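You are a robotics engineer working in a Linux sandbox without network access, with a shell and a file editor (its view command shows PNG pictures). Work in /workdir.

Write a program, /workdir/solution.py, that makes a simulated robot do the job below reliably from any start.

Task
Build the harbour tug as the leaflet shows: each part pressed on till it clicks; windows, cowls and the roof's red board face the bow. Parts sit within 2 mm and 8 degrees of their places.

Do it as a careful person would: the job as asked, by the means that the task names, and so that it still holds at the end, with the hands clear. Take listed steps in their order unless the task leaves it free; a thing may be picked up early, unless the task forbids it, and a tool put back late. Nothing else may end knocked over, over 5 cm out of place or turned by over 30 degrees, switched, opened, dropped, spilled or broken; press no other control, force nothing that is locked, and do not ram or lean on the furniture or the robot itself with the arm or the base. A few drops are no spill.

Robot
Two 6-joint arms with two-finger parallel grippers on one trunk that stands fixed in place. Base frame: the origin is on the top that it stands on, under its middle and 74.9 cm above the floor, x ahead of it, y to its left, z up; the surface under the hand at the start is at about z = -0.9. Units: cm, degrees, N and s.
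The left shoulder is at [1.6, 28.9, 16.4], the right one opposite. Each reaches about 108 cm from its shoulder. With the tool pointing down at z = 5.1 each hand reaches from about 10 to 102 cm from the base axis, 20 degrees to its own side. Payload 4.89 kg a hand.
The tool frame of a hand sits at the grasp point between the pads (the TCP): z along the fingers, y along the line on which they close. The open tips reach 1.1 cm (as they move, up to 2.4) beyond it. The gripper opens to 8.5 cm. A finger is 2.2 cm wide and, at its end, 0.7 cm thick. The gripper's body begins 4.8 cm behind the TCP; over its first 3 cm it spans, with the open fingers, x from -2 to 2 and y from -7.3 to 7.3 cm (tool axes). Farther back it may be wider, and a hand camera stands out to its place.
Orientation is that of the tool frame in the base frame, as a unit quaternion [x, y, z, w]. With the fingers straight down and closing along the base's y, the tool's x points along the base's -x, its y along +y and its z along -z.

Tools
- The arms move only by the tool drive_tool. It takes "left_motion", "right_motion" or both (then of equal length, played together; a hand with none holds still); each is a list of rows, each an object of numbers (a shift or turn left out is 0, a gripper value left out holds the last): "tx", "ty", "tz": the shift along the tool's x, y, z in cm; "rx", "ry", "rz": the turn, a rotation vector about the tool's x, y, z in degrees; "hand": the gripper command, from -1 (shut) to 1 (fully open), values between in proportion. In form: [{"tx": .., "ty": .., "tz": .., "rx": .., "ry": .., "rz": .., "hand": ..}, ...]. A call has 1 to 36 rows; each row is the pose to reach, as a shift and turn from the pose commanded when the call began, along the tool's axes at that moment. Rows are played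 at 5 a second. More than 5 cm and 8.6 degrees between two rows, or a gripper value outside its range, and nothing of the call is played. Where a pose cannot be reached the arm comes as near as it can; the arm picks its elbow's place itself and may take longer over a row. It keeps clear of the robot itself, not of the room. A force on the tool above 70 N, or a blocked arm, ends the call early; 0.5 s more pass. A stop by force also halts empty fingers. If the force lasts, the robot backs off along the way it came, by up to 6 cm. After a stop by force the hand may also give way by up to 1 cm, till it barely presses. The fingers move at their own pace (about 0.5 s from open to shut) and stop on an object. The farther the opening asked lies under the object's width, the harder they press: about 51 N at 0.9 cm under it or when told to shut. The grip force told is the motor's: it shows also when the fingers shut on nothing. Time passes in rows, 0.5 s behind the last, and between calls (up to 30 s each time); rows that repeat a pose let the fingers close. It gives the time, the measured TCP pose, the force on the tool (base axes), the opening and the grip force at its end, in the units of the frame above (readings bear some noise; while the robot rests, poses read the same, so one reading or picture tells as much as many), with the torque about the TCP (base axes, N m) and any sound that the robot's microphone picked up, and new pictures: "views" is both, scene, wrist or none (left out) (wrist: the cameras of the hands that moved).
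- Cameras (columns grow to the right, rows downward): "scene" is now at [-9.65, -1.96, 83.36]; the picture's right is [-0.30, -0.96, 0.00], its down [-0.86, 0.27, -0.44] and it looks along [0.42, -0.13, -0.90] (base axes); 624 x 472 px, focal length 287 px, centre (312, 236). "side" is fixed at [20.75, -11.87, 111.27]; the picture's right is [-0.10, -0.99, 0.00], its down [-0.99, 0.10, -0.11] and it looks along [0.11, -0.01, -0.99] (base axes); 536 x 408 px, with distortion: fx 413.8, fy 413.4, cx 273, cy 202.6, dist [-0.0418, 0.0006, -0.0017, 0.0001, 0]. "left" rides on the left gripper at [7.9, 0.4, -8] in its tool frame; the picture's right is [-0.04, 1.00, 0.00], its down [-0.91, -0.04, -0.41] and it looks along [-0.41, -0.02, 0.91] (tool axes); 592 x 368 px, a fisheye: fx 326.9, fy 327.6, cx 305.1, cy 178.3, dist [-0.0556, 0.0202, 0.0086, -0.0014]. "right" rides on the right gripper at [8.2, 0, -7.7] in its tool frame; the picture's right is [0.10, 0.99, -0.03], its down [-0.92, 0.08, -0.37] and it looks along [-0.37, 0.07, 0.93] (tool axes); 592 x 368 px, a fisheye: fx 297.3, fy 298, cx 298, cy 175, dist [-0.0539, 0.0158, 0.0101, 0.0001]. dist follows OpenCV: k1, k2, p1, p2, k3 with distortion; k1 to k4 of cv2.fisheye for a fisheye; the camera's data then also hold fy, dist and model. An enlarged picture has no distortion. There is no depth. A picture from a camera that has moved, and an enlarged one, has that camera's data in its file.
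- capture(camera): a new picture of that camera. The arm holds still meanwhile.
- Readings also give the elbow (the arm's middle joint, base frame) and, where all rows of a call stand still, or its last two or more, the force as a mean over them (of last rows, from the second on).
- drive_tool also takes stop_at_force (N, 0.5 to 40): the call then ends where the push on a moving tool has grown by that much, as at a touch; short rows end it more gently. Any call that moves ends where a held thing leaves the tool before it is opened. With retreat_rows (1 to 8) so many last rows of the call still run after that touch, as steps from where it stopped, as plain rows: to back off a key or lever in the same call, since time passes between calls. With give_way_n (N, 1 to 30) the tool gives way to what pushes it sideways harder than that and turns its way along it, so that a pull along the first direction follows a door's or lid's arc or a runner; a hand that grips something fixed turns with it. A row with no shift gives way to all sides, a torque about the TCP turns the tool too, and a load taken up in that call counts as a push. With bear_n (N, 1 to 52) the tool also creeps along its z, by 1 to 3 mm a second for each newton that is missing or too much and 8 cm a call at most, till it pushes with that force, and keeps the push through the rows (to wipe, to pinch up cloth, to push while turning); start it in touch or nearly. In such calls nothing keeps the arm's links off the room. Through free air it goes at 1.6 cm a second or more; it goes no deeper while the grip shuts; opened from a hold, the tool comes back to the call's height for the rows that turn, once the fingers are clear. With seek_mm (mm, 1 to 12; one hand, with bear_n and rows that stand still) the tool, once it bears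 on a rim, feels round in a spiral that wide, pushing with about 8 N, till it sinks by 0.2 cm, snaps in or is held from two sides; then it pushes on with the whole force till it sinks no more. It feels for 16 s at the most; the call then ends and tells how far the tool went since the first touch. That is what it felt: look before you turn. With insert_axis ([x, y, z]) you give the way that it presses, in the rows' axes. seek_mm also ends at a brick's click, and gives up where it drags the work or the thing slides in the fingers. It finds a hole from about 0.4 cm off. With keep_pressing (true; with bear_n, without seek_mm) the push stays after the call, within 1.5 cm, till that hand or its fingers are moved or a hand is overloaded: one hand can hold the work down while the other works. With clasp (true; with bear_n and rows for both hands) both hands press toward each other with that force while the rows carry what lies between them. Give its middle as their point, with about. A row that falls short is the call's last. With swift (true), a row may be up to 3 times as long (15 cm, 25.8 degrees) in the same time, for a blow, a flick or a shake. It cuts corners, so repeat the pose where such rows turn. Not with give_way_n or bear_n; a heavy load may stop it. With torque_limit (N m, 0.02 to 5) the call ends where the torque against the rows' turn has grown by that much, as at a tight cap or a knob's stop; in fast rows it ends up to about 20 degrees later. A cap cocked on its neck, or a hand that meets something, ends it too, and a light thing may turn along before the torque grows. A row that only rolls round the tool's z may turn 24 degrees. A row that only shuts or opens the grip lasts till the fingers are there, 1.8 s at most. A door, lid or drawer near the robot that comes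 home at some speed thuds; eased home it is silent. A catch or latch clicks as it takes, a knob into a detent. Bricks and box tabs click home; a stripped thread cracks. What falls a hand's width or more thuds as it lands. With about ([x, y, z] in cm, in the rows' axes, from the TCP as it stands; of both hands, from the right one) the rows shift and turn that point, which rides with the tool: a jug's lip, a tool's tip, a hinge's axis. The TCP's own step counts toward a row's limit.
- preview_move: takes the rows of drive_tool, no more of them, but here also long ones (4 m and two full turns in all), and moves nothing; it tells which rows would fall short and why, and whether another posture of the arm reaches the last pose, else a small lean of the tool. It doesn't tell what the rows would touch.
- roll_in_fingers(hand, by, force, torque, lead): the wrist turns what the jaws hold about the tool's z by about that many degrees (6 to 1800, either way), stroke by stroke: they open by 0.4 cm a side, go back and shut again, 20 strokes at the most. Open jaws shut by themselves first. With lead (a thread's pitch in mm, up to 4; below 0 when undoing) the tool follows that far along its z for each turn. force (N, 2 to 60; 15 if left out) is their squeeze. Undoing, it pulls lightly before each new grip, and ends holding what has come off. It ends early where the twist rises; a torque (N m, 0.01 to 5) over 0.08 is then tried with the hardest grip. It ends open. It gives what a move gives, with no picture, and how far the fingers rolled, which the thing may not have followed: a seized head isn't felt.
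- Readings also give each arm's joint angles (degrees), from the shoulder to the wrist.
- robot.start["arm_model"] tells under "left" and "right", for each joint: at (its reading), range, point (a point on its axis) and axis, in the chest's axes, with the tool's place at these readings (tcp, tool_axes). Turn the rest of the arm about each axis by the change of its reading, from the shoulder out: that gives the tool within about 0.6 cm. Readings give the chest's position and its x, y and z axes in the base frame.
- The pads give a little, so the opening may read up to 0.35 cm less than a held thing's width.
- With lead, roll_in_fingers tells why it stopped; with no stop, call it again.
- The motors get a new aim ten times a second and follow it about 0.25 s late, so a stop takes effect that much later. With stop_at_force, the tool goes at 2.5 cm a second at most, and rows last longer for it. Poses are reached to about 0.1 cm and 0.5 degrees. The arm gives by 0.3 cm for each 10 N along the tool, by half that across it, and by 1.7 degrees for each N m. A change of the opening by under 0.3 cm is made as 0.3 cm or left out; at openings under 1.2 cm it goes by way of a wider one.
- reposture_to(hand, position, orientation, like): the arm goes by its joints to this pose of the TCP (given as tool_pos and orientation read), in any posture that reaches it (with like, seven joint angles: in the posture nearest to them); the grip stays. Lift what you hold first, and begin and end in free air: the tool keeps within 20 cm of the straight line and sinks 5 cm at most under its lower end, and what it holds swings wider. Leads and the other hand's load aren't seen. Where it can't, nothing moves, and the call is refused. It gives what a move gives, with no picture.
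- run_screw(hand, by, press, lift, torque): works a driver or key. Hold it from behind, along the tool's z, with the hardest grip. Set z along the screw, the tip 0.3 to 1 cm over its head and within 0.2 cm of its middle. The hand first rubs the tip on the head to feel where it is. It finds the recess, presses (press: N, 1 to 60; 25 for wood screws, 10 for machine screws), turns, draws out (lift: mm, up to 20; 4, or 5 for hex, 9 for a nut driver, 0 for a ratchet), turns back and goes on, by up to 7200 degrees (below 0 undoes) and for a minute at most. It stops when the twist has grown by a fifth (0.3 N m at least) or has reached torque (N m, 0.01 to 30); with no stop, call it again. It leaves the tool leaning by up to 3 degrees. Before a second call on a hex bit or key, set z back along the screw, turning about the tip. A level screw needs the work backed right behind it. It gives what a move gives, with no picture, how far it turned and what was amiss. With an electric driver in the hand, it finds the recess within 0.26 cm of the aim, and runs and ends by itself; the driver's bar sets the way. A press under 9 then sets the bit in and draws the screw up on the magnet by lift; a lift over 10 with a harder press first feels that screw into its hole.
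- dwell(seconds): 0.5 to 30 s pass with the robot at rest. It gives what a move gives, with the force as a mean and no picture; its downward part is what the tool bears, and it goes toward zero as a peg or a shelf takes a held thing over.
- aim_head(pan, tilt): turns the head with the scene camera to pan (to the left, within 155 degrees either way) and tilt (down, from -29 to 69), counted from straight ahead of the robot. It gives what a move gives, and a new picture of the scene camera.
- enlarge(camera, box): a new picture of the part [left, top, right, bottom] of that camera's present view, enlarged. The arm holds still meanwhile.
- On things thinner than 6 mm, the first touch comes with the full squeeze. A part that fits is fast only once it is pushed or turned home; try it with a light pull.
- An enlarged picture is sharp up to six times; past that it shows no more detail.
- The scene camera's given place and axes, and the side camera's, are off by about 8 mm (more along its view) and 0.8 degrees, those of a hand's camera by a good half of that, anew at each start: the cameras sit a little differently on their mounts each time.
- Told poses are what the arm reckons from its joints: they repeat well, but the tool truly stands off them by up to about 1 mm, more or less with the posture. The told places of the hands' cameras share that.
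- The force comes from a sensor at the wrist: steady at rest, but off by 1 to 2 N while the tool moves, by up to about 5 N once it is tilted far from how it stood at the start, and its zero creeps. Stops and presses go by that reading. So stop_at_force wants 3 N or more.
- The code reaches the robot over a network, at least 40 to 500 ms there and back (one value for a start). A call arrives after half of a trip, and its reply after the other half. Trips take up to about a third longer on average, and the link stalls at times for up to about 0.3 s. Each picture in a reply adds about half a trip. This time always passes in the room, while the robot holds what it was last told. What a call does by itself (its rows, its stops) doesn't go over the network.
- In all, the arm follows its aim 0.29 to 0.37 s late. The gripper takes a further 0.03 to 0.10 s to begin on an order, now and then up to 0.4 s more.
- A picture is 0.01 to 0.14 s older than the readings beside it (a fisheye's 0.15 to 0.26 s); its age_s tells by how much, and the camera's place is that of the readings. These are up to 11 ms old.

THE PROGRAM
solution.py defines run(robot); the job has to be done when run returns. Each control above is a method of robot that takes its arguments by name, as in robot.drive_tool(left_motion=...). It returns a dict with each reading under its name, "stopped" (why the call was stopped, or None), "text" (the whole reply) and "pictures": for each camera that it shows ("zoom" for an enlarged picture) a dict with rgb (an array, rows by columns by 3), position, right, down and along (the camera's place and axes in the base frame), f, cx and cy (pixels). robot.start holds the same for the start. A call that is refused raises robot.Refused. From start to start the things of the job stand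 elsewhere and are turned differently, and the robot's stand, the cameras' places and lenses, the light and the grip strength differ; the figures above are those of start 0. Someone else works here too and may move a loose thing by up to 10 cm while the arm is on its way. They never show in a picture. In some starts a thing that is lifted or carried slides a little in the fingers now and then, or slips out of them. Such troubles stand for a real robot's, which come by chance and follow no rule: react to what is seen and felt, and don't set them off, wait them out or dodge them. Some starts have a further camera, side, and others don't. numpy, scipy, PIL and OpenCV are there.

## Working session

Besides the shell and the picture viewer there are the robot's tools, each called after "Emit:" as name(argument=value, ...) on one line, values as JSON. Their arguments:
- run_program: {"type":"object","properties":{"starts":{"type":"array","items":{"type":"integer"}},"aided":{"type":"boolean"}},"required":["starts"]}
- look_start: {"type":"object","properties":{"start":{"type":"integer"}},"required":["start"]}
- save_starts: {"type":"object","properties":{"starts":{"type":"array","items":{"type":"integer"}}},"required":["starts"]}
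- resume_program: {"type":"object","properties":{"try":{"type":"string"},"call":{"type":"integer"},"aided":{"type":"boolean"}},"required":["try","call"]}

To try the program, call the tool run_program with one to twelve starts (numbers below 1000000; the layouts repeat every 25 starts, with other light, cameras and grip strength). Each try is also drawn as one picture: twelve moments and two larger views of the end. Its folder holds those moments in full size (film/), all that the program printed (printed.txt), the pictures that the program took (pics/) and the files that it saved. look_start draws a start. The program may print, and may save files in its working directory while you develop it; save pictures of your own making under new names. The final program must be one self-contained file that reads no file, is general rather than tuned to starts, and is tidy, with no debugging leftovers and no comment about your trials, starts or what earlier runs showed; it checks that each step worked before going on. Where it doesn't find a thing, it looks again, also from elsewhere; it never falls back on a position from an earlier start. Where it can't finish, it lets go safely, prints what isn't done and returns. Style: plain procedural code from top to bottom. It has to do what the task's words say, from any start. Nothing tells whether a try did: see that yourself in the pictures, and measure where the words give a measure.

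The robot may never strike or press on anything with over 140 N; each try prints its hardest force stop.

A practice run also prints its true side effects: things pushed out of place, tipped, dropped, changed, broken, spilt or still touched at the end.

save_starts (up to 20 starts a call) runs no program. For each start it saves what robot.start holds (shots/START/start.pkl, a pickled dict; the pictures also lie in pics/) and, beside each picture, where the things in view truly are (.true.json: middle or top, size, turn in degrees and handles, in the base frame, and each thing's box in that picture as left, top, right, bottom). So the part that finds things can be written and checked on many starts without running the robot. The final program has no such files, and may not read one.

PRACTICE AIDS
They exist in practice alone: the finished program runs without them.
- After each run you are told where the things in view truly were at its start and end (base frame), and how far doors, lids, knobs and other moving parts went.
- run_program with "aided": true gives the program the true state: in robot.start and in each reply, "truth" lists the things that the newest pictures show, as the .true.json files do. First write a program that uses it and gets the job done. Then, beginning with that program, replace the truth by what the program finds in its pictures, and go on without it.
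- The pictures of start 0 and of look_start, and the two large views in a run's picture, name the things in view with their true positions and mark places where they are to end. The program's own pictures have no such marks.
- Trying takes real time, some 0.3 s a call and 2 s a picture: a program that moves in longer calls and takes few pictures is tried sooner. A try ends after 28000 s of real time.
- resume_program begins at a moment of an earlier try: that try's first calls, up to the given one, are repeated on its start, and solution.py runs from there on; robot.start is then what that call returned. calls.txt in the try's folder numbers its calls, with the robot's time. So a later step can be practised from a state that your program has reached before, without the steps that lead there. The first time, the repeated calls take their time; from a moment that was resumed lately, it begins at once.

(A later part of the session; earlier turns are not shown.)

```bash
cd /workdir && cat src/j_colour.py src/k_find.py
```

```text
# ---------------------------------------------------------------- colours, and the bench

# Colours as tints, taken against the grey of the pegs: red against green, blue against green, and brightness.
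# The last two figures are how much hue and brightness scatter.
TINTS = {
    'table': (-.115, -.07, -.4, .035, .22), 'wood': (.13, -.22, -.1, .03, .22), 'plate': (-.02, .04, -.7, .025, .35),
    'deck': (.12, -.31, -.33, .03, .33), 'water': (-.14, .055, -.24, .04, .28), 'peg': (0, -.01, -.1, .025, .26),
    'black': (.01, 0, -1.15, .035, .36), 'slate': (-.035, .03, -.45, .025, .3),
    'white': (.03, -.05, .19, .03, .25), 'red': (.51, -.06, -.55, .045, .33), 'green': (-.17, -.17, -.8, .055, .32),
    'lime': (-.41, -.3, -.6, .045, .28), 'rope': (.1, -.27, -.25, .03, .33), 'brown': (.26, -.22, -.75, .04, .32),
    'orange': (.35, -.35, -.24, .045, .3), 'teak': (.28, -.2, -.6, .055, .3), 'glass': (.1, -.06, -1.2, .12, .36),
    'yellow': (.16, -.47, -.2, .03, .3), 'brass': (.16, -.45, -.6, .04, .37), 'amber': (.33, -.44, -.5, .045, .33)}
COLOURS = list(TINTS)
HIDDEN = len(COLOURS)
MAP_STEP = .2
MAP_POINTS = np.stack(np.meshgrid(np.arange(-30, 42, MAP_STEP), np.arange(-60, 72, MAP_STEP), [0.]), -1)[:, :, 0]


def tint(rgb, hand):
    rgb = np.float32(rgb / world.grey[hand] + .08)
    hue = np.log(rgb[..., ::2] / rgb[..., 1:2])
    return np.concatenate([hue / np.sqrt(1 + 2 * np.square(hue).sum(-1, keepdims=True)), np.log(rgb.mean(-1, keepdims=True))], -1)


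def likeness(tints, colour):
    """How well tints match a colour, from 0 to 1. Strong colours scatter more, most of all in hue."""
    (a, b), strength = unit(colour[:2]), norm(colour[:2])
    axes = np.array([(a, b, 0), (-b, a, 0), Z]).T / (colour[3] + .06 * strength, colour[3] + .3 * strength ** 2, colour[4])
    distance = np.square((tints - np.float32(colour[:3])) @ np.float32(axes)).sum(-1)
    return 1 / (1 + np.square(distance / 8))


def typical_tint(tints, colour):
    """A surface's colour as these samples show it; known so, it scatters less."""
    alike = tints[likeness(tints, colour) > .3]
    if len(alike) < 200:
        return colour
    r, b, g = np.median(alike, axis=0)
    return r, b, g - .08, .016, colour[4]


def peg_grey(views):
    tops = carry(world.hull, world.peg_model.skin[world.peg_model.normal[:, 2] > .99])
    samples = []
    for view in views:
        at = pixels(view, tops)
        samples.append(sample(view.rgb, at[None])[0][((at > 0) & (at < len(view.rgb))).all(1)])
    return np.median(np.vstack(samples), axis=0)


def paint(image, view, points, value):
    """Fills the outline of a convex solid in a picture."""
    local = carry(inv(view.pose), points)
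    if (local[:, 2] > 3).any():
        at = to_pixels(view, local[local[:, 2] > 3])
        cv2.fillConvexPoly(image, cv2.convexHull(at.clip(-3e4, 3e4).round().astype(np.int32)), value)


def robot_mask(view):
    mask = np.zeros(view.rgb.shape[:2], np.uint8)
    for corners in carry(np.concatenate([view.tool @ finger_boxes(view.opening, view.opening), TRUNK]), CORNERS):
        paint(mask, view, corners, 1)
    for hand, q in view.joints.items():
        for middle, radius in zip(ball_middles(hand, link_frames(hand, q)), BALLS[:, 4]):
            if spot(inv(view.pose), middle)[2] > radius + 4:
                paint(mask, view, middle + radius * DIRECTIONS, 1)
    return mask


def survey_map(views, height):
    """The tints in the views, laid on a level plane: a stack of maps with the bench's x along the columns."""
    maps = []
    for view in views:
        at = pixels(view, carry(world.bench, MAP_POINTS + height * Z))
        seen = ((at > 0) & (at < len(view.rgb) - 1)).all(-1) & (sample(robot_mask(view), at) == 0)
        tints = tint(sample(cv2.GaussianBlur(view.rgb, (0, 0), 1.5), at), view.hand)
        maps.append(np.where(seen[..., None], tints, np.nan).astype(np.float32))
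    return np.array(maps)


def best_rectangle(evidence, low, high):
    """The frame and the corners of the slightly turned rectangle that holds the most evidence; low to high is surely inside."""
    best = (-np.inf,)
    core = ((np.array([low, high]) - MAP_POINTS[0, 0, :2]) / MAP_STEP).astype(int)
    for yaw in np.arange(-8, 8, .2):
        turned_map = sample(np.nan_to_num(evidence), (carry(turn(Z, yaw), MAP_POINTS) - MAP_POINTS[0, 0]) / MAP_STEP)
        sums = turned_map[core[0, 1]:core[1, 1]].sum(0).cumsum(), turned_map[:, core[0, 0]:core[1, 0]].sum(1).cumsum()
        ends = 1 + np.array([(s[:a].argmin(), b + s[b:].argmax()) for s, a, b in zip(sums, *core)]).T
        total = turned_map[ends[0, 1]:ends[1, 1], ends[0, 0]:ends[1, 0]].sum()
        if total > best[0]:
            best = total, world.bench @ turn(Z, yaw), *(MAP_POINTS[0, 0, :2] + (ends - .5) * MAP_STEP)
    return best[1:]


def map_bench(views):
    """Finds the board, the leaflet and any other large thing on the table."""
    top = -DECK_HEIGHT * world.scale
    table, shown = top - BOARD_HEIGHT, {}
    for name, height in (('wood', top), ('table', table)):
        maps = survey_map(views, height)
        world.tints[name] = typical_tint(maps[:, ::4, ::4].reshape(-1, 3), TINTS[name])
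        shown[name] = likeness(maps, (*world.tints[name][:3], .025, .3))
    frame, low, high = best_rectangle(np.fmin.reduce(shown['wood']) - .5, (-4, -34), (16, 34))
    world.board = frame @ box((*low, table), (*high, top))
    points = carry(world.bench, MAP_POINTS + table * Z)
    bare = np.where(point_gaps(points, world.board[None])[..., 0] < .6, 1, np.fmax.reduce(shown['table']))
    frame, low, high = best_rectangle((.5 - bare) * (np.abs(MAP_POINTS[..., 0] - 24.5) < 5), (26.5, -10), (29, 10))
    leaflet = frame @ leaflet_boxes(np.array([low[0], high[1], table]), np.array([*low, table]))
    bare[point_gaps(points, frame @ box([(*low, -9)], [(60, high[1], 0)]))[..., 0] < 3] = 1
    disc = cv2.getStructuringElement(cv2.MORPH_ELLIPSE, (int(7 / MAP_STEP),) * 2)
    large = cv2.morphologyEx(np.uint8(bare < .5), cv2.MORPH_OPEN, disc)
    clutter = []
    for row in range(0, len(large), 10):
        columns = np.flatnonzero(np.diff(np.r_[0, large[row:row + 10].mean(0) > .3, 0])).reshape(-1, 2)
        clutter += [box(MAP_POINTS[row, a] + table * Z, MAP_POINTS[row, b - 1] + (0, 10 * MAP_STEP, table + 4)) for a, b in columns]
    world.room.update(board=world.board[None], leaflet=leaflet, clutter=world.bench @ np.reshape(clutter, (-1, 4, 4)))


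def outlined(view, scene):
    """Where outlines show on the boat's plain white tops: that is all that gives a white part away there."""
    plain = np.zeros(view.rgb.shape[:2], np.uint8)
    for colour, points in scene:
        paint(plain, view, points, 0)
        paint(plain, view, points[points[:, 2] > points[:, 2].max() - .1], int(colour == 'white'))
    disc = cv2.getStructuringElement(cv2.MORPH_ELLIPSE, (int(2 * view.density) | 1,) * 2)
    plain = cv2.erode(plain & ~robot_mask(view), disc[::2, ::2])[::2, ::2] > 0
    rise = cv2.morphologyEx(view.tints[..., 2], cv2.MORPH_GRADIENT, np.ones((3, 3)))
    rise -= cv2.medianBlur(cv2.blur(rise, (7, 7)), 5) * .7
    lines = plain & (rise > .02)
    return cv2.morphologyEx(np.uint8(lines), cv2.MORPH_CLOSE, disc)


def read_colours(view):
    """Adds to a view, for each colour, how much each pixel speaks for a loose part of that colour."""
    scene = [('plate', corners) for corners in carry(PLATES, CORNERS)] + [('wood', carry(world.board, CORNERS))]
    scene += [(colour, carry(world.hull, points)) for colour, points in world.hull_model.solids]
    expected = np.zeros(view.rgb.shape[:2], np.uint8)
    for corners in carry(np.concatenate([world.room['leaflet'], world.room['clutter'] @ box((-1, -1, -1), (1, 1, -.5))]), CORNERS):
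        paint(expected, view, corners, HIDDEN)
    for colour, points in scene:
        paint(expected, view, points, COLOURS.index(colour))
    expected[robot_mask(view) > 0] = HIDDEN
    expected = expected[::2, ::2]
    view.tints = tint(cv2.GaussianBlur(view.rgb, (0, 0), 1)[::2, ::2], view.hand)
    view.density = view.f / view.pose[2, 3] / 2
    spread = np.ones((2 * int(.25 * view.density) + 1,) * 2, np.uint8)
    view.strange = np.float32(expected != HIDDEN)
    for number in np.unique(expected[expected != HIDDEN]):
        colour, there = world.tints[COLOURS[number]], expected == number
        if COLOURS[number] in ('table', 'wood', 'plate'):
            colour = typical_tint(view.tints[there], colour)
        view.strange = np.minimum(view.strange, 1 - likeness(view.tints, colour) * cv2.dilate(np.uint8(there), spread))
    view.strange = np.maximum(view.strange, outlined(view, scene))
    alike = np.array([likeness(view.tints, world.tints[name]) for name in COLOURS])
    view.votes = np.pad(alike * (view.strange + .1 * (expected != HIDDEN)) - (1 - alike) * np.where(expected == HIDDEN, .2, .6), ((0, 0), (1, 1), (1, 1)))


# ---------------------------------------------------------------- finding the parts

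ALL_TURNS = pose(Rotation.from_quat(RANDOM.normal(size=(6000, 4))).as_matrix(), np.zeros(3))


def resting_poses(model, is_round):
    """The ways in which a shape can lie on a level floor, with its middle over the origin."""
    hull, centre, poses = ConvexHull(model.corners), model.skin.mean(0), []
    faces = np.unique(hull.equations.round(3), axis=0)
    for face in faces[np.argsort(-(faces[:, :3] @ centre + faces[:, 3]))]:
        T = swing(face[:3], -Z)
        corners = carry(T, model.corners - centre)
        foot = ConvexHull(corners[corners[:, 2] < corners[:, 2].min() + .025, :2], qhull_options='QJ')
        known = any(abs(angle(T[2, :3], Z) - angle(U[2, :3], Z)) < 16 if is_round else angle(T[2, :3], U[2, :3]) < 16 for U in poses)
        if foot.equations[:, 2].max() < .1 * corners[:, 2].min() and not known:
            poses.append(shift(-spot(T, model.middle) * (1, 1, 0) - carry(T, model.corners)[:, 2].min() * Z) @ T)
    return np.array(poses)


def build_kit():
    """Models of the parts at the kit's scale, each with what shows of it from every direction."""
    world.kit = {}
    for kind, (solids, marks, symmetry) in KIT.items():
        model = world.kit[kind] = build_model(solids + marks, world.scale)
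        model.colour = np.array([COLOURS.index(solids[0][0] if colour == 'hole' else colour) for colour, _ in model.solids])[model.skin_solid]
        model.rests = resting_poses(model, symmetry == 0)
        weights = np.maximum(DIRECTIONS @ model.normal[:800].T, 0)
        for weight, direction in zip(weights, DIRECTIONS):
            k = np.flatnonzero(weight)
            weight[k] *= cast(model, 200 * direction, model.skin[k] + .01 * model.normal[k]).min(1) > 1
        shares = weights.cumsum(1) / weights.sum(1, keepdims=True)
        model.shown = np.array([np.searchsorted(share, (np.arange(300) * .618034 + .001) % 1) for share in shares])
        model.shown_area = weights.mean(1) * model.area


def colour_votes(model, T, view, count):
    """For each pose, the mean vote of the pixels that the model would cover, and the area that it would show."""
    local = inv(view.pose) @ T
    side = (np.einsum('nij,ni->nj', local[:, :3, :3], -spot(local, model.middle)) @ DIRECTIONS.T).argmax(1)
    k = model.shown[side, :count]
    at = (to_pixels(view, carry(local, model.skin[k])) / 2 + 1.5).astype(int).clip(0, view.votes.shape[1] - 1)
    return view.votes[model.colour[k], at[..., 1], at[..., 0]].mean(1), model.shown_area[side]


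def colour_merit(model, T, views, count=300):
    """For each pose, the area of the pictures that the model would explain."""
    return np.mean([np.multiply(*colour_votes(model, T, view, count)) for view in views], axis=0)


def floor_height(points):
    """The height of what a thing would lie on at each of the points."""
    heights = np.full(len(points), world.board[2, 3] - BOARD_HEIGHT / 2)
    built = [seat.pose @ part_boxes(seat.kind) for seat in world.seats if seat.filled]
    boxes = np.concatenate([world.board[None], world.hull @ np.concatenate([world.hull_boxes, *built])])
    boxes = near_boxes(points, 99 * Z, boxes) if len(points) else boxes
    tops = boxes[:, 2, 3] + np.abs(boxes[:, 2, :3]).sum(1)
    for into, top in zip(inv(boxes), tops):
        over = np.abs(carry(into, points * (1, 1, 0) + (top - .05) * Z)).max(1) < 1
        heights[over] = np.maximum(heights[over], top)
    return heights


def on_level(view, at, heights):
    """The points at given heights that show at given pixels."""
    rays = np.c_[(at - view.centre) / view.f, np.ones(len(at))] @ view.pose[:3, :3].T
    return view.pose[:3, 3] + rays * ((heights - view.pose[2, 3]) / rays[:, 2])[..., None]


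def first_guesses(kind, views, target, radius):
    """Poses, far enough apart, in which a part of this kind would explain something in the views."""
    model, view = world.kit[kind], views[0]
    size = np.ptp(model.corners, axis=0).min()
    step = max(round(.2 * size * view.density), 1)
    votes = cv2.blur(view.votes[np.unique(model.colour), 1:-1, 1:-1].max(0), (step + 1, step + 1))[::step, ::step]
    at = 2. * step * np.argwhere(cv2.morphologyEx(votes, cv2.MORPH_CLOSE, np.ones((5, 5))) > .35)[:, ::-1]
    floors = floor_height(on_level(view, at, world.hull[2, 3] - 3))
    for level in world.hull[2, 3] + np.array([1, 3.7, 7.4]):
        under = floor_height(on_level(view, at, level))
        floors = np.where(np.abs(under + 1 - level) < 1.5, under, floors)
    points = on_level(view, at, floors + 1)
    near = (apart(points, target) < radius) & (point_gaps(points, world.room['bench']).min(1) > .5)
    at, floors = at[near], floors[near]
    if len(at) == 0:
        return []
    poses, votes = [], []
    for rest, yaw in product(model.rests, range(0, 360, 10 if model.radius > 3.5 else 20)):
        height = spot(rest, model.middle)[2]
        T = shift(on_level(view, at, floors + height) - height * Z) @ (turn(Z, yaw) @ rest)
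        vote = np.multiply(*colour_votes(model, T, view, 20))
        best = np.argsort(-vote)[:100]
        poses.append(T[best])
        votes.append(vote[best])
    T = np.concatenate(poses)[np.argsort(-np.concatenate(votes))[:3000]]
    if len(views) > 1:
        rays = unit(spot(T[:800], model.middle) - view.pose[:3, 3])
        T = np.concatenate([shift(depth * rays) @ T[:800] for depth in (-1, -.5, 0, .5, 1)])
    merit, guesses = colour_merit(model, T, views, 60), []
    while len(guesses) < 6 and merit.max() > .15 * model.shown_area.mean():
        guesses.append(T[merit.argmax()])
        merit[norm(spot(T, model.middle) - spot(guesses[-1], model.middle), axis=1) < size] = 0
    return guesses


def fit_colours(model, T, views, slack):
    for scale in (1, .7, .5, .3):
        steps = RANDOM.normal(size=(120, 6)) * slack * scale
        steps[0] = 0
        merit = colour_merit(model, nudge(steps, spot(T, model.middle)) @ T, views, 160)
        T = nudge(steps[np.argsort(-merit)[:8]].mean(0), spot(T, model.middle)) @ T
    return T


def judge(kind, T, support, views):
    """A sighting of a part: how well colours and edges bear it out, and how much of the pictures it explains."""
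    votes, areas = np.array([colour_votes(world.kit[kind], T[None], view, 300) for view in views])[..., 0].T
    return Record(kind=kind, pose=T, middle=spot(T, world.kit[kind].middle), support=support, votes=votes.mean(),
                  belief=max(votes.mean(), 0) * support, merit=(votes * areas).mean() * support ** 3)


def turned_from(kind, T, U):
    """By how much poses of a part differ in their turn, leaving out turns that make no difference."""
    round_axis = angle(T[..., :3, 0], U[:3, 0])
    round_axis = (0, round_axis, np.minimum(round_axis, 180 - round_axis))[KIT[kind][2]]
    return np.maximum(angle(T[..., :3, 2], U[:3, 2]), round_axis)


def rest_angles(kind, T):
    """By how much a part leans from each of its ways of lying."""
    ups = world.kit[kind].rests[:, 2, :3]
    return angle(ups, T[2, :3]) if KIT[kind][2] else np.abs(angle(ups, Z) - angle(T[2, :3], Z))


def fit_from(kind, poses, views, slack, count):
    """Fits of a part that begin at those of the given poses that suit the colours best."""
    model, sightings = world.kit[kind], []
    merit = colour_merit(model, poses, views, 120)
    least = max(.4 * merit.max(), 0)
    for _ in range(count):
        if merit.max() <= least:
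            break
        T = poses[merit.argmax()]
        merit[turned_from(kind, poses, T) < 22] = 0
        merit[angle(poses[:, 2, :3], T[2, :3]) < 30] *= .85
        T, support = fit_edges(model, fit_colours(model, T, views, slack), views, np.maximum(slack, .04), (.35,))
        if support > .45:
            sightings.append(judge(kind, *fit_edges(model, T, views, np.maximum(slack, .04), (.18,)), views))
    return sightings


def fit_part(kind, T, views):
    """The best fit of a part near a rough pose: at rest on a level floor or, failing that, leaning on something."""
    model, is_close = world.kit[kind], len(views) > 1
    level, free = np.array((.15, .15, .1, .02, .02, .1)), np.array((.2, .2, .3, .12, .12, .12))

    def worth(sighting):
        corners = carry(sighting.pose, model.corners)
        gap = (corners[:, 2] - floor_height(corners)).min()
        return sighting.merit * np.clip(1.2 - abs(gap), .6, 1) * (1 if rest_angles(kind, sighting.pose).min() < 6 else .85)

    best = judge(kind, fit_colours(model, T, views, free if is_close else level), .01, views)
    rests = np.concatenate(turn(Z, np.arange(0, 360, 6))[:, None] @ model.rests)
    floors = np.unique(floor_height(best.middle + CORNERS).round(2))
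    rests = np.concatenate([shift((*best.middle[:2], floor)) @ rests for floor in floors])
    best = max([best] + fit_from(kind, rests, views, level, 7 if is_close else 3), key=worth)
    for turns in np.split(ALL_TURNS, 3) * is_close:
        if best.votes > .3 and best.support < .75:
            turns = shift(best.middle - spot(turns, model.middle) + .3 * RANDOM.normal(size=(len(turns), 3))) @ turns
            best = max([best] + fit_from(kind, turns, views, free, 8), key=worth)
        if .3 < best.support:
            ways = best.pose @ turn(Z, np.arange(0, 360, 90 if KIT[kind][2] == 1 else 360))
            best = max([best] + [judge(kind, *fit_edges(model, way, views, free, (.25, .15)), views) for way in ways], key=worth)
        if best.support < .4:
            break
    return best


def window_match(T, views):
    """For each of four ways round, how well the dark patches on the wheelhouse's walls match its windows."""
    pattern, dark = np.array([(1, 1, 1), (1, 1, -1), (-1, -1, -1), (-1, 1, 1)]), np.zeros((4, 3))
    patches = np.array([[(2.14, y + dy, z + dz) for dy, dz in product(np.linspace(-.25, .25, 5), repeat=2)]
                        for z, y in product((.7, 1.75), (-1.3, 0, 1.3))]) * world.scale
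    for view, k in product(views, range(4)):
        wall = T @ turn(Z, 90 * k)
        facing = wall[:3, 0] @ unit(view.pose[:3, 3] - spot(wall, patches[1, 0]))
        if facing > .25:
            below, pane = np.log(sample(view.rgb, pixels(view, carry(wall, patches)))[..., 0].mean(1) + 3).reshape(2, 3)
            dark[k] += (facing - .2) * np.clip((below - pane - .06) / .12, -1, 1)
    return np.array([(np.roll(pattern, k, 0) * dark).sum() for k in range(4)])


def claim(part, views):
    """Takes the pixels that a part covers out of the votes."""
    for view in views:
        mask = np.zeros(view.rgb.shape[:2], np.uint8)
        for _, points in world.kit[part.kind].solids:
            paint(mask, view, carry(part.pose, points), 1)
        mask = np.pad(cv2.dilate(mask[::2, ::2], np.ones((3, 3))), 1) > 0
        view.votes[:, mask] = np.minimum(view.votes[:, mask] / 3, 0)


def recognise(views, target, radius):
    """The loose parts that the views show near a target, and hints of more: their colours, without their edges.

    The sighting that explains most goes first.
    """
    kinds = sorted({seat.kind for seat in world.seats if not seat.filled})
    found = []
    for _ in range(2):
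        guesses = [Record(kind=kind, pose=T, support=None) for kind in kinds for T in first_guesses(kind, views, target, radius)]
        hints = []
        while guesses:
            sightings = [judge(guess.kind, guess.pose, guess.support or 1.1, views) for guess in guesses]
            k = np.argmax([sighting.merit for sighting in sightings])
            guess, best = guesses.pop(k), sightings[k]
            if guess.support is None and best.votes > .15:
                guesses.append(fit_part(guess.kind, guess.pose, views))
            elif guess.support and best.votes > .25 and best.support > .45:
                found.append(best)
                claim(best, views)
            elif best.votes > .25:
                model = world.kit[best.kind]
                around = shift(spot(turn(Z, np.arange(0, 360, 45)), 1.5 * model.radius * X)) @ best.pose
                best.votes -= np.maximum(colour_votes(model, around, views[0], 100)[0], 0).mean() * 2
                hints.append(best)
    return found, hints
```

```bash
cd /workdir && cat src/l_stock.py src/m_grasp.py
```

```text
def overlap(a, b):
    return any(point_gaps(p.middle, q.pose @ part_boxes(q.kind)).min() < .35 for p, q in ((a, b), (b, a)))


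def forget(part):
    world.loose = [other for other in world.loose if other is not part]
    world.hints = [other for other in world.hints if other is not part]


def is_surplus(part):
    """Whether there are enough better sightings of its kind."""
    better = sum(other.kind == part.kind and other.belief > part.belief for other in world.loose)
    return better >= sum(seat.kind == part.kind and not seat.filled for seat in world.seats)


def review(views, target, radius):
    """Brings the list of loose parts up to date around a target. What several views show counts as checked."""
    for view in views:
        read_colours(view)
    world.loose = [part for part in world.loose if judge(part.kind, part.pose, 1, views).votes > -.25
                   and (len(views) == 1 or apart(part.middle, target) > radius)]
    for part in world.loose:
        if part.checked or len(views) > 1:
            claim(part, views)
    found, hints = recognise(views, target, radius + 1)
    world.hints = [hint for hint in world.hints if apart(hint.middle, target) > min(radius, 12)] + hints * (len(views) == 1)
    for new in found:
        new.checked = len(views) > 1 and apart(new.middle, target) < radius
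        rivals = [part for part in world.loose if overlap(part, new)]
        if all((new.checked, new.merit) > (part.checked, part.merit) for part in rivals):
            world.loose = [part for part in world.loose if not overlap(part, new)] + [new]
    world.loose = [part for part in world.loose if part.belief > .33 or not is_surplus(part)]


def survey(tilt):
    """Looks over the whole bench, tile by tile."""
    tiles = []
    for row, y in enumerate(range(-46, 47, 23)):
        for x in (-20, 3, 26)[::(-1) ** row]:
            target = spot(world.bench, (x, y, -DECK_HEIGHT))
            if abs(target[1]) > BASE_Y - 10:
                target[0] = max(target[0], BASE_X + 17)
            hand = nearer_hand(target)
            view = look(hand, target, 17.5, 44, tilt) or look(OTHER[hand], target, 17.5, 44, tilt)
            tiles += [(view, target)] if view else []
    if 'board' not in world.room:
        map_bench([view for view, _ in tiles])
    while tiles:
        view, target = tiles.pop()
        review([view], target, 22)


def scan(point):
    """Looks over the bench around a point, from high above."""
    hand = nearer_hand(point)
    view = look(hand, point, 15, 38) or look(OTHER[hand], point, 15, 38)
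    if view:
        review([view], point, 18)


def turn_windows(hand, part, views):
    """Looks at the wheelhouse from more sides until it is plain where its windows are."""
    for tilt in (37, 45, 45, 37):
        views += filter(None, [look(hand, part.middle, 6, 21, tilt, views[-3:])])
        match = window_match(part.pose, views)
        if np.diff(np.sort(match))[-1] > .7:
            break
    part.pose = part.pose @ turn(Z, 90 * match.argmax())


def inspect(part):
    """Looks closely, from two sides, at the place where a part is believed to lie, and gives the parts seen there."""
    views, size = [], world.kit[part.kind].radius
    for hand, tilt in product(sorted(SIDE, key=lambda hand: hand != nearer_hand(part.middle)), (25, 30)):
        if len(views) < 2:
            views += filter(None, [look(hand, part.middle, size + 3.5, 18 + size, tilt, views)])
    if len(views) < 2:
        forget(part)
        return []
    review(views, part.middle, 3)
    found = [new for new in world.loose if apart(new.middle, part.middle) < 3 and new.support > .58]
    for new in found:
        if new.kind == 'wheelhouse':
            turn_windows(views[-1].hand, new, views)
    return found


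def locate(seat):
    """A loose part for a seat, just inspected. Where there is none, it looks around, and then over the whole bench."""
    home = spot(world.hull, seat.pose[:3, 3])
    for tilt in (25, 13, 37, None):
        for _ in range(7):
            known = [part for part in world.loose if part.kind == seat.kind]
            parts = (known or [part for part in world.loose if not part.checked and is_surplus(part)]
                     or [part for part in world.hints if part.kind == seat.kind])
            if not parts:
                break
            part = max(parts, key=lambda part: min(part.belief, .4) - apart(part.middle, home) / 1000 if known else part.votes)
            found = [new for new in inspect(part) if new.kind == seat.kind]
            if found:
                return min(found, key=lambda new: apart(new.middle, part.middle))
            if known:
                scan(part.middle)
        if tilt:
            survey(tilt)
    raise GiveUp(f'the {seat.kind} is not to be found')


# ---------------------------------------------------------------- choosing grasps
# A grasp is the tool's pose in the part's frame.

HOVER, RELEASE_PLAY, DEAD_END = 4.5, .6, 30


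def grip_faces(model, count, axis):
    """Per width at which the jaws can close along an axis, the points at which they touch the part."""
    faces = {}
    for number in np.argsort(-model.bounds[:count, 1, axis]):
        (colour, corners), planes = model.solids[number], np.split(model.planes, model.first_plane[1:])[number]
        corners = corners[corners[:, axis] > corners[:, axis].max() - .005]
        low, high = corners.min(0), corners.max(0)
        points = np.array(list(product(*(np.linspace(a, b, int(min((b - a) / .07, 24)) + 1) for a, b in zip(low, high)))))
        points = points[(points @ planes[:, :3].T + planes[:, 3]).max(1) < .008]
        span = high[axis] * (1 if axis == 2 else 2)
        if (colour != 'peg' or axis == 2) and np.ptp(points, axis=0).max() > .3 and .54 < span < 6.6:
            width = next((w for w in faces if w - span < .12), span)
            faces[width] = np.vstack([faces.get(width, points[:0]), points])
    return faces


@lru_cache(maxsize=1)
def grasps_for(kind):
    """All grasps that hold a part well, with their widths, their costs, and how far the open hand has to draw back."""
    model, found = world.kit[kind], []
    for axis in (1, 0, 2) if KIT[kind][2] else (1, 2):
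        for (width, contact), pitch in product(grip_faces(model, len(KIT[kind][0]), axis).items(), np.arange(0, 360, 7.5)):
            frame = (turn(Z, 90), np.eye(4), shift(width / 2 * Z) @ turn(X, 90))[axis] @ turn(Y, pitch)
            (u, _, v), (su, sy, sv) = carry(inv(frame), contact).T, carry(inv(frame), model.skin).T
            sides = (u.max() + u.min()) / 2 + np.linspace(-1, 1, 15) * (np.ptp(u) / 2 + .8)
            tips = np.arange(v.min() + .3, v.max() + 1.6, .08)
            aside, behind = np.abs(u - sides[:, None]), tips[:, None] - v
            hold = 0
            for margin in (.45, .05, .22):
                across, along = aside < PAD_HALF - margin, (behind > margin) & (behind < PAD_LENGTH - 1)
                n, mu, mv, square = ((across * w) @ along.T for w in (1., u, v, u * u + v * v))
                mu, mv, square = np.array([mu, mv, square]) / np.maximum(n, 1)
                hold += (n > 1) * (.3 + np.sqrt(np.clip(square - mu * mu - mv * mv, 0, .5))) / 3
            aside, behind, wide = np.abs(su - sides[:, None]), tips[:, None] - sv, np.abs(sy) > width / 2 + .05
            blocked = sum(np.float32((aside < a) & which) @ np.float32(behind > b).T for a, b, which in
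                          ((PAD_HALF + .12, -.12, wide), (2.3, PAD_LENGTH - .4, wide), (2.6, 6.6, True), (11, 9, True)))
            i, j = np.nonzero((n > 2) & (blocked == 0))
            G = frame @ shift(np.c_[sides[i], 0 * i, tips[j] - tip_reach(width)])
            lever = apart(carry(frame, np.c_[mu[i, j], 0 * i, mv[i, j]]), 0)
            cost = -3 * hold[i, j] + .3 * lever + .25 * np.abs(mu[i, j] - sides[i]) + .03 * (tips[j] - v.min())
            cost += .03 * width + 2 * (width < 1.12) + 2 * (axis == 2)
            found += [(G @ turn(Z, flip), 0 * cost + width, cost, np.minimum(tips[j] - sv.min(), HOVER) + .7) for flip in (0, 180)]
    return Record(**dict(zip(('pose', 'width', 'cost', 'depth'), map(np.concatenate, zip(*found)))))


def like_poses(kind, T):
    """The poses in which a part looks and fits just as it does in this one."""
    symmetry = KIT[kind][2]
    if symmetry:
        return T @ turn(Z, np.arange(0, 360, 360 / symmetry))
    rolls = np.arange(0, 360, 15) if abs(T[2, 2]) > .85 else np.array([0, -10, 10, -22, 22])
    return T @ turn(Z, np.degrees(np.arctan2(T[2, 1], T[2, 0])) + rolls)


def tip_drop(up, width):
    """How far the lowest corner of the fingers lies under the grasp point; up is given in the tool's axes."""
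    return PAD_HALF * np.abs(up[..., 0]) + (width / 2 + .78) * np.abs(up[..., 1]) - tip_reach(width) * up[..., 2]


def lean_costs(kind, places, floors):
    """For each place and each grasp, the cost of the hand's lean; endless where it would go through the floor."""
    grasps = grasps_for(kind)
    up = np.einsum('vi,nij->vnj', np.float32(places[:, 2]), np.float32(grasps.pose))
    clear = (up[..., 3] - tip_drop(up, np.float32(grasps.width)) > np.reshape(floors, (-1, 1)) + .07) & (up[..., 2] < -.15)
    clear &= up[..., 3] + 10.4 * up[..., 0] - 7 * up[..., 2] > world.board[2, 3]
    return np.where(clear, 2 * np.square(1 + up[..., 2]) + .8 * np.abs(up[..., 0]) + 2 * np.abs(up[..., 1]), np.inf)


def backed(T, slant, distance):
    """A tool pose drawn back: straight up without slant, along the tool with a slant of 1."""
    return shift(np.asarray(distance)[..., None] * unit((1 - slant) * Z - slant * T[..., :3, 2])) @ T


def stance_costs(hand, kind, places, grasps, play, slants, fixed):
    """The cost of holding a part at each place with the grasp given for it, coming and going at the given slants."""
    T = places @ grasps.pose
    widths, depths = np.broadcast_to(grasps.width, len(T)), np.broadcast_to(grasps.depth, len(T))
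    q = joints_for(hand, T)
    limits = np.minimum(q - JOINT_RANGE[:, 0], JOINT_RANGE[:, 1] - q).min(1)
    costs = np.maximum(1 - limits / 15, 0) + ((q[:, 4] - 90) / 75) ** 4 + np.maximum(1 - q[:, 2] / 50, 0)
    costs += sum(1.5 * np.exp(-np.square((T - U) / (.5, .5, .5, 3)).sum((1, 2))) for other, U in world.tried if other == hand)
    costs = np.where(limits > 2, costs, np.inf)
    ways = [T] + [backed(T, slant, share * (depths if slant else HOVER)) for share in (1, .3) for slant in slants]
    room = .7 if places[0, 2, 3] > world.hull[2, 3] - .5 else .35
    for width, way in product(np.unique(widths), ways):
        k = np.flatnonzero((widths == width) & np.isfinite(costs))
        if len(k):
            along = joints_for(hand, way[k])
            load = np.concatenate([finger_boxes(width, width + play), grown(PALM, .3)])
            gaps = clearance(hand, along, load, fixed, room)
            own = box_gaps(inv(places[k]) @ way[k], finger_boxes(width + play, width + play), part_boxes(kind), .1)
            free = (gaps > .06) & (own > .05) & (np.abs(along - q[k]).max(1) < 30)
            costs[k] += np.where(free, 2 * np.square(room - gaps), np.inf)
    return costs


def try_stances(hand, kind, places, costs, play, slants, fixed, count):
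    """Adds the stance's cost to a choice of the cheaper pairs of place and grasp, and rules out all the others."""
    place, grasp = np.nonzero(np.isfinite(costs))
    rank = np.argsort(np.argsort(costs[place, grasp]))
    k = np.argsort((rank + 30) * RANDOM.random(len(rank)))[:4 * count]
    tried = np.full_like(costs, np.inf)
    if len(k):
        k = k[np.isfinite(joints_for(hand, places[place[k]] @ grasps_for(kind).pose[grasp[k]])[:, 0])][:count]
    if len(k):
        place, grasp = place[k], grasp[k]
        chosen = Record(**{name: values[grasp] for name, values in vars(grasps_for(kind)).items()})
        tried[place, grasp] = costs[place, grasp] + stance_costs(hand, kind, places[place], chosen, play, slants, fixed)
    return tried


def plan_transfer(part, targets, floor, target_costs=0, askew=False):
    """The best way to take a loose part to one of the target poses in one grasp, if there is any.

    With askew, the jaws need not be square to the part, and turn it as they close.
    """
    kind, grasps, fixed = part.kind, grasps_for(part.kind), obstacles(part)
    sources = like_poses(kind, part.pose)[:1 if KIT[kind][2] else None]
    rounds = (1.2, 0, 600), (.55, 0, 2000), (.55, .75, 2000)
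    if askew:
        leans = [turn(turn(Z, bearing)[:3, 0], 13) for bearing in range(0, 360, 60)] + [np.eye(4)]
        sources = shift(part.middle) @ np.concatenate(turn(Z, [[0], [-20], [20]]) @ np.array(leans)) @ shift(-part.middle) @ sources[0]
        rounds = (1.8, 0, 2500), (1.8, .75, 2500)
    taking = lean_costs(kind, sources, carry(part.pose, world.kit[kind].corners)[:, 2].min())
    putting = lean_costs(kind, targets, floor) + np.float32(np.reshape(target_costs, (-1, 1)))
    least = putting.min(0)
    taking += grasps.cost + least
    putting -= np.where(np.isfinite(least), least, 0)
    for play, slant, count in rounds:
        plans = []
        for hand in SIDE:
            take = try_stances(hand, kind, sources, taking, play, [slant], fixed, count)
            put = try_stances(hand, kind, targets, putting + take.min(0), RELEASE_PLAY, [0, 1], fixed, count)
            target, k = np.unravel_index(put.argmin(), put.shape)
            if np.isfinite(put.min()):
                plans.append(Record(hand=hand, source=sources[take[:, k].argmin()], target=targets[target], play=play, slant=slant,
                                    grasp=grasps.pose[k], width=grasps.width[k], depth=grasps.depth[k],
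                                    cost=put.min() + .03 * max(5 - SIDE[hand] * part.middle[1], 0)))
        if plans:
            return min(plans, key=lambda plan: plan.cost)
    return None


def seat_poses(seat):
    return like_poses(seat.kind, world.hull @ seat.pose)


def plan_fitting(part, seat):
    return plan_transfer(part, seat_poses(seat), (world.hull @ seat.pose)[2, 3])


def free_spots(kind, near, without):
    """Level places with room around them, the best first."""
    spots = carry(world.bench, np.array(list(product(range(-16, 20, 2), range(-40, 41, 2), [0.]))))
    ring = carry(turn(Z, np.arange(0, 360, 45)), (world.kit[kind].radius + 1) * X[None])
    floors = floor_height((spots + ring).reshape(-1, 3)).reshape(8, -1)
    spots[:, 2] = floors[0]
    fixed = obstacles(without)
    fixed = fixed[(carry(fixed, CORNERS)[..., 2].max(1) > carry(world.board, CORNERS)[:, 2].max() + .05)]
    room = point_gaps(spots + .5 * Z, np.concatenate([fixed, PLATES, TRUNK])).min(1) - world.kit[kind].radius
    merit = np.where((np.ptp(floors, axis=0) < .01) & (room > 1), np.minimum(room, 7) - .05 * apart(spots, near), -np.inf)
    best = []
    while len(best) < 4 and np.isfinite(merit.max()):
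        best.append(spots[merit.argmax()])
        merit[apart(spots, best[-1]) < 12] = -np.inf
    return best


def onward_costs(part, places, floor, seat):
    """For each place, the cost of taking the part from there to its seat."""
    kind, fixed, targets = part.kind, obstacles(part), seat_poses(seat)
    taking = lean_costs(kind, places[:1], floor) + grasps_for(kind).cost
    putting = lean_costs(kind, targets, (world.hull @ seat.pose)[2, 3]) + np.float32(taking)
    costs = []
    for hand in SIDE:
        put = try_stances(hand, kind, targets, putting, RELEASE_PLAY, [0, 1], fixed, 300).min(0)
        costs.append(try_stances(hand, kind, places, np.tile(put, (len(places), 1)), 1.2, [0], fixed, 300).min(1))
    return np.min(costs, axis=0)


def plan_detour(part, seat, askew):
    """A way to lay a part down elsewhere, so that it can be grasped anew for its seat."""
    model, plans, yaws = world.kit[part.kind], [], turn(Z, np.arange(0, 360, 45))
    rests = [like_poses(part.kind, rest)[0] for rest in model.rests if rest[2, 2] > -.5]
    bottom = np.r_[part.middle[:2], carry(part.pose, model.corners)[:, 2].min()]
    rests.append(shift(Z - bottom) @ like_poses(part.kind, part.pose)[0])
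    doubts = .5 * spot(np.array(rests), model.middle)[:, 2:]
    doubts[-1] += 3
    for point in free_spots(part.kind, part.middle, part):
        places = shift(point) @ yaws @ np.array(rests)[:, None]
        costs = np.minimum([onward_costs(part, turns, point[2], seat) for turns in places], DEAD_END) + doubts
        plans += filter(None, [plan_transfer(part, shift(.15 * Z) @ np.concatenate(places), point[2], costs, askew)])
        if plans and plans[-1].cost < DEAD_END / 2:
            break
    return min(plans, key=lambda plan: plan.cost, default=None)


def list_seats():
    """The leaflet's places in the hull's frame, in the order of building."""
    seats, bases = [], {'hull': None}
    for kind, base, offset in sum(LEAFLET, []):
        under = bases[base].pose if bases[base] else np.eye(4)
        seats.append(Record(kind=kind, pose=under @ shift(np.multiply(offset, world.scale)), filled=False))
        bases[kind] = seats[-1]
    return seats
```

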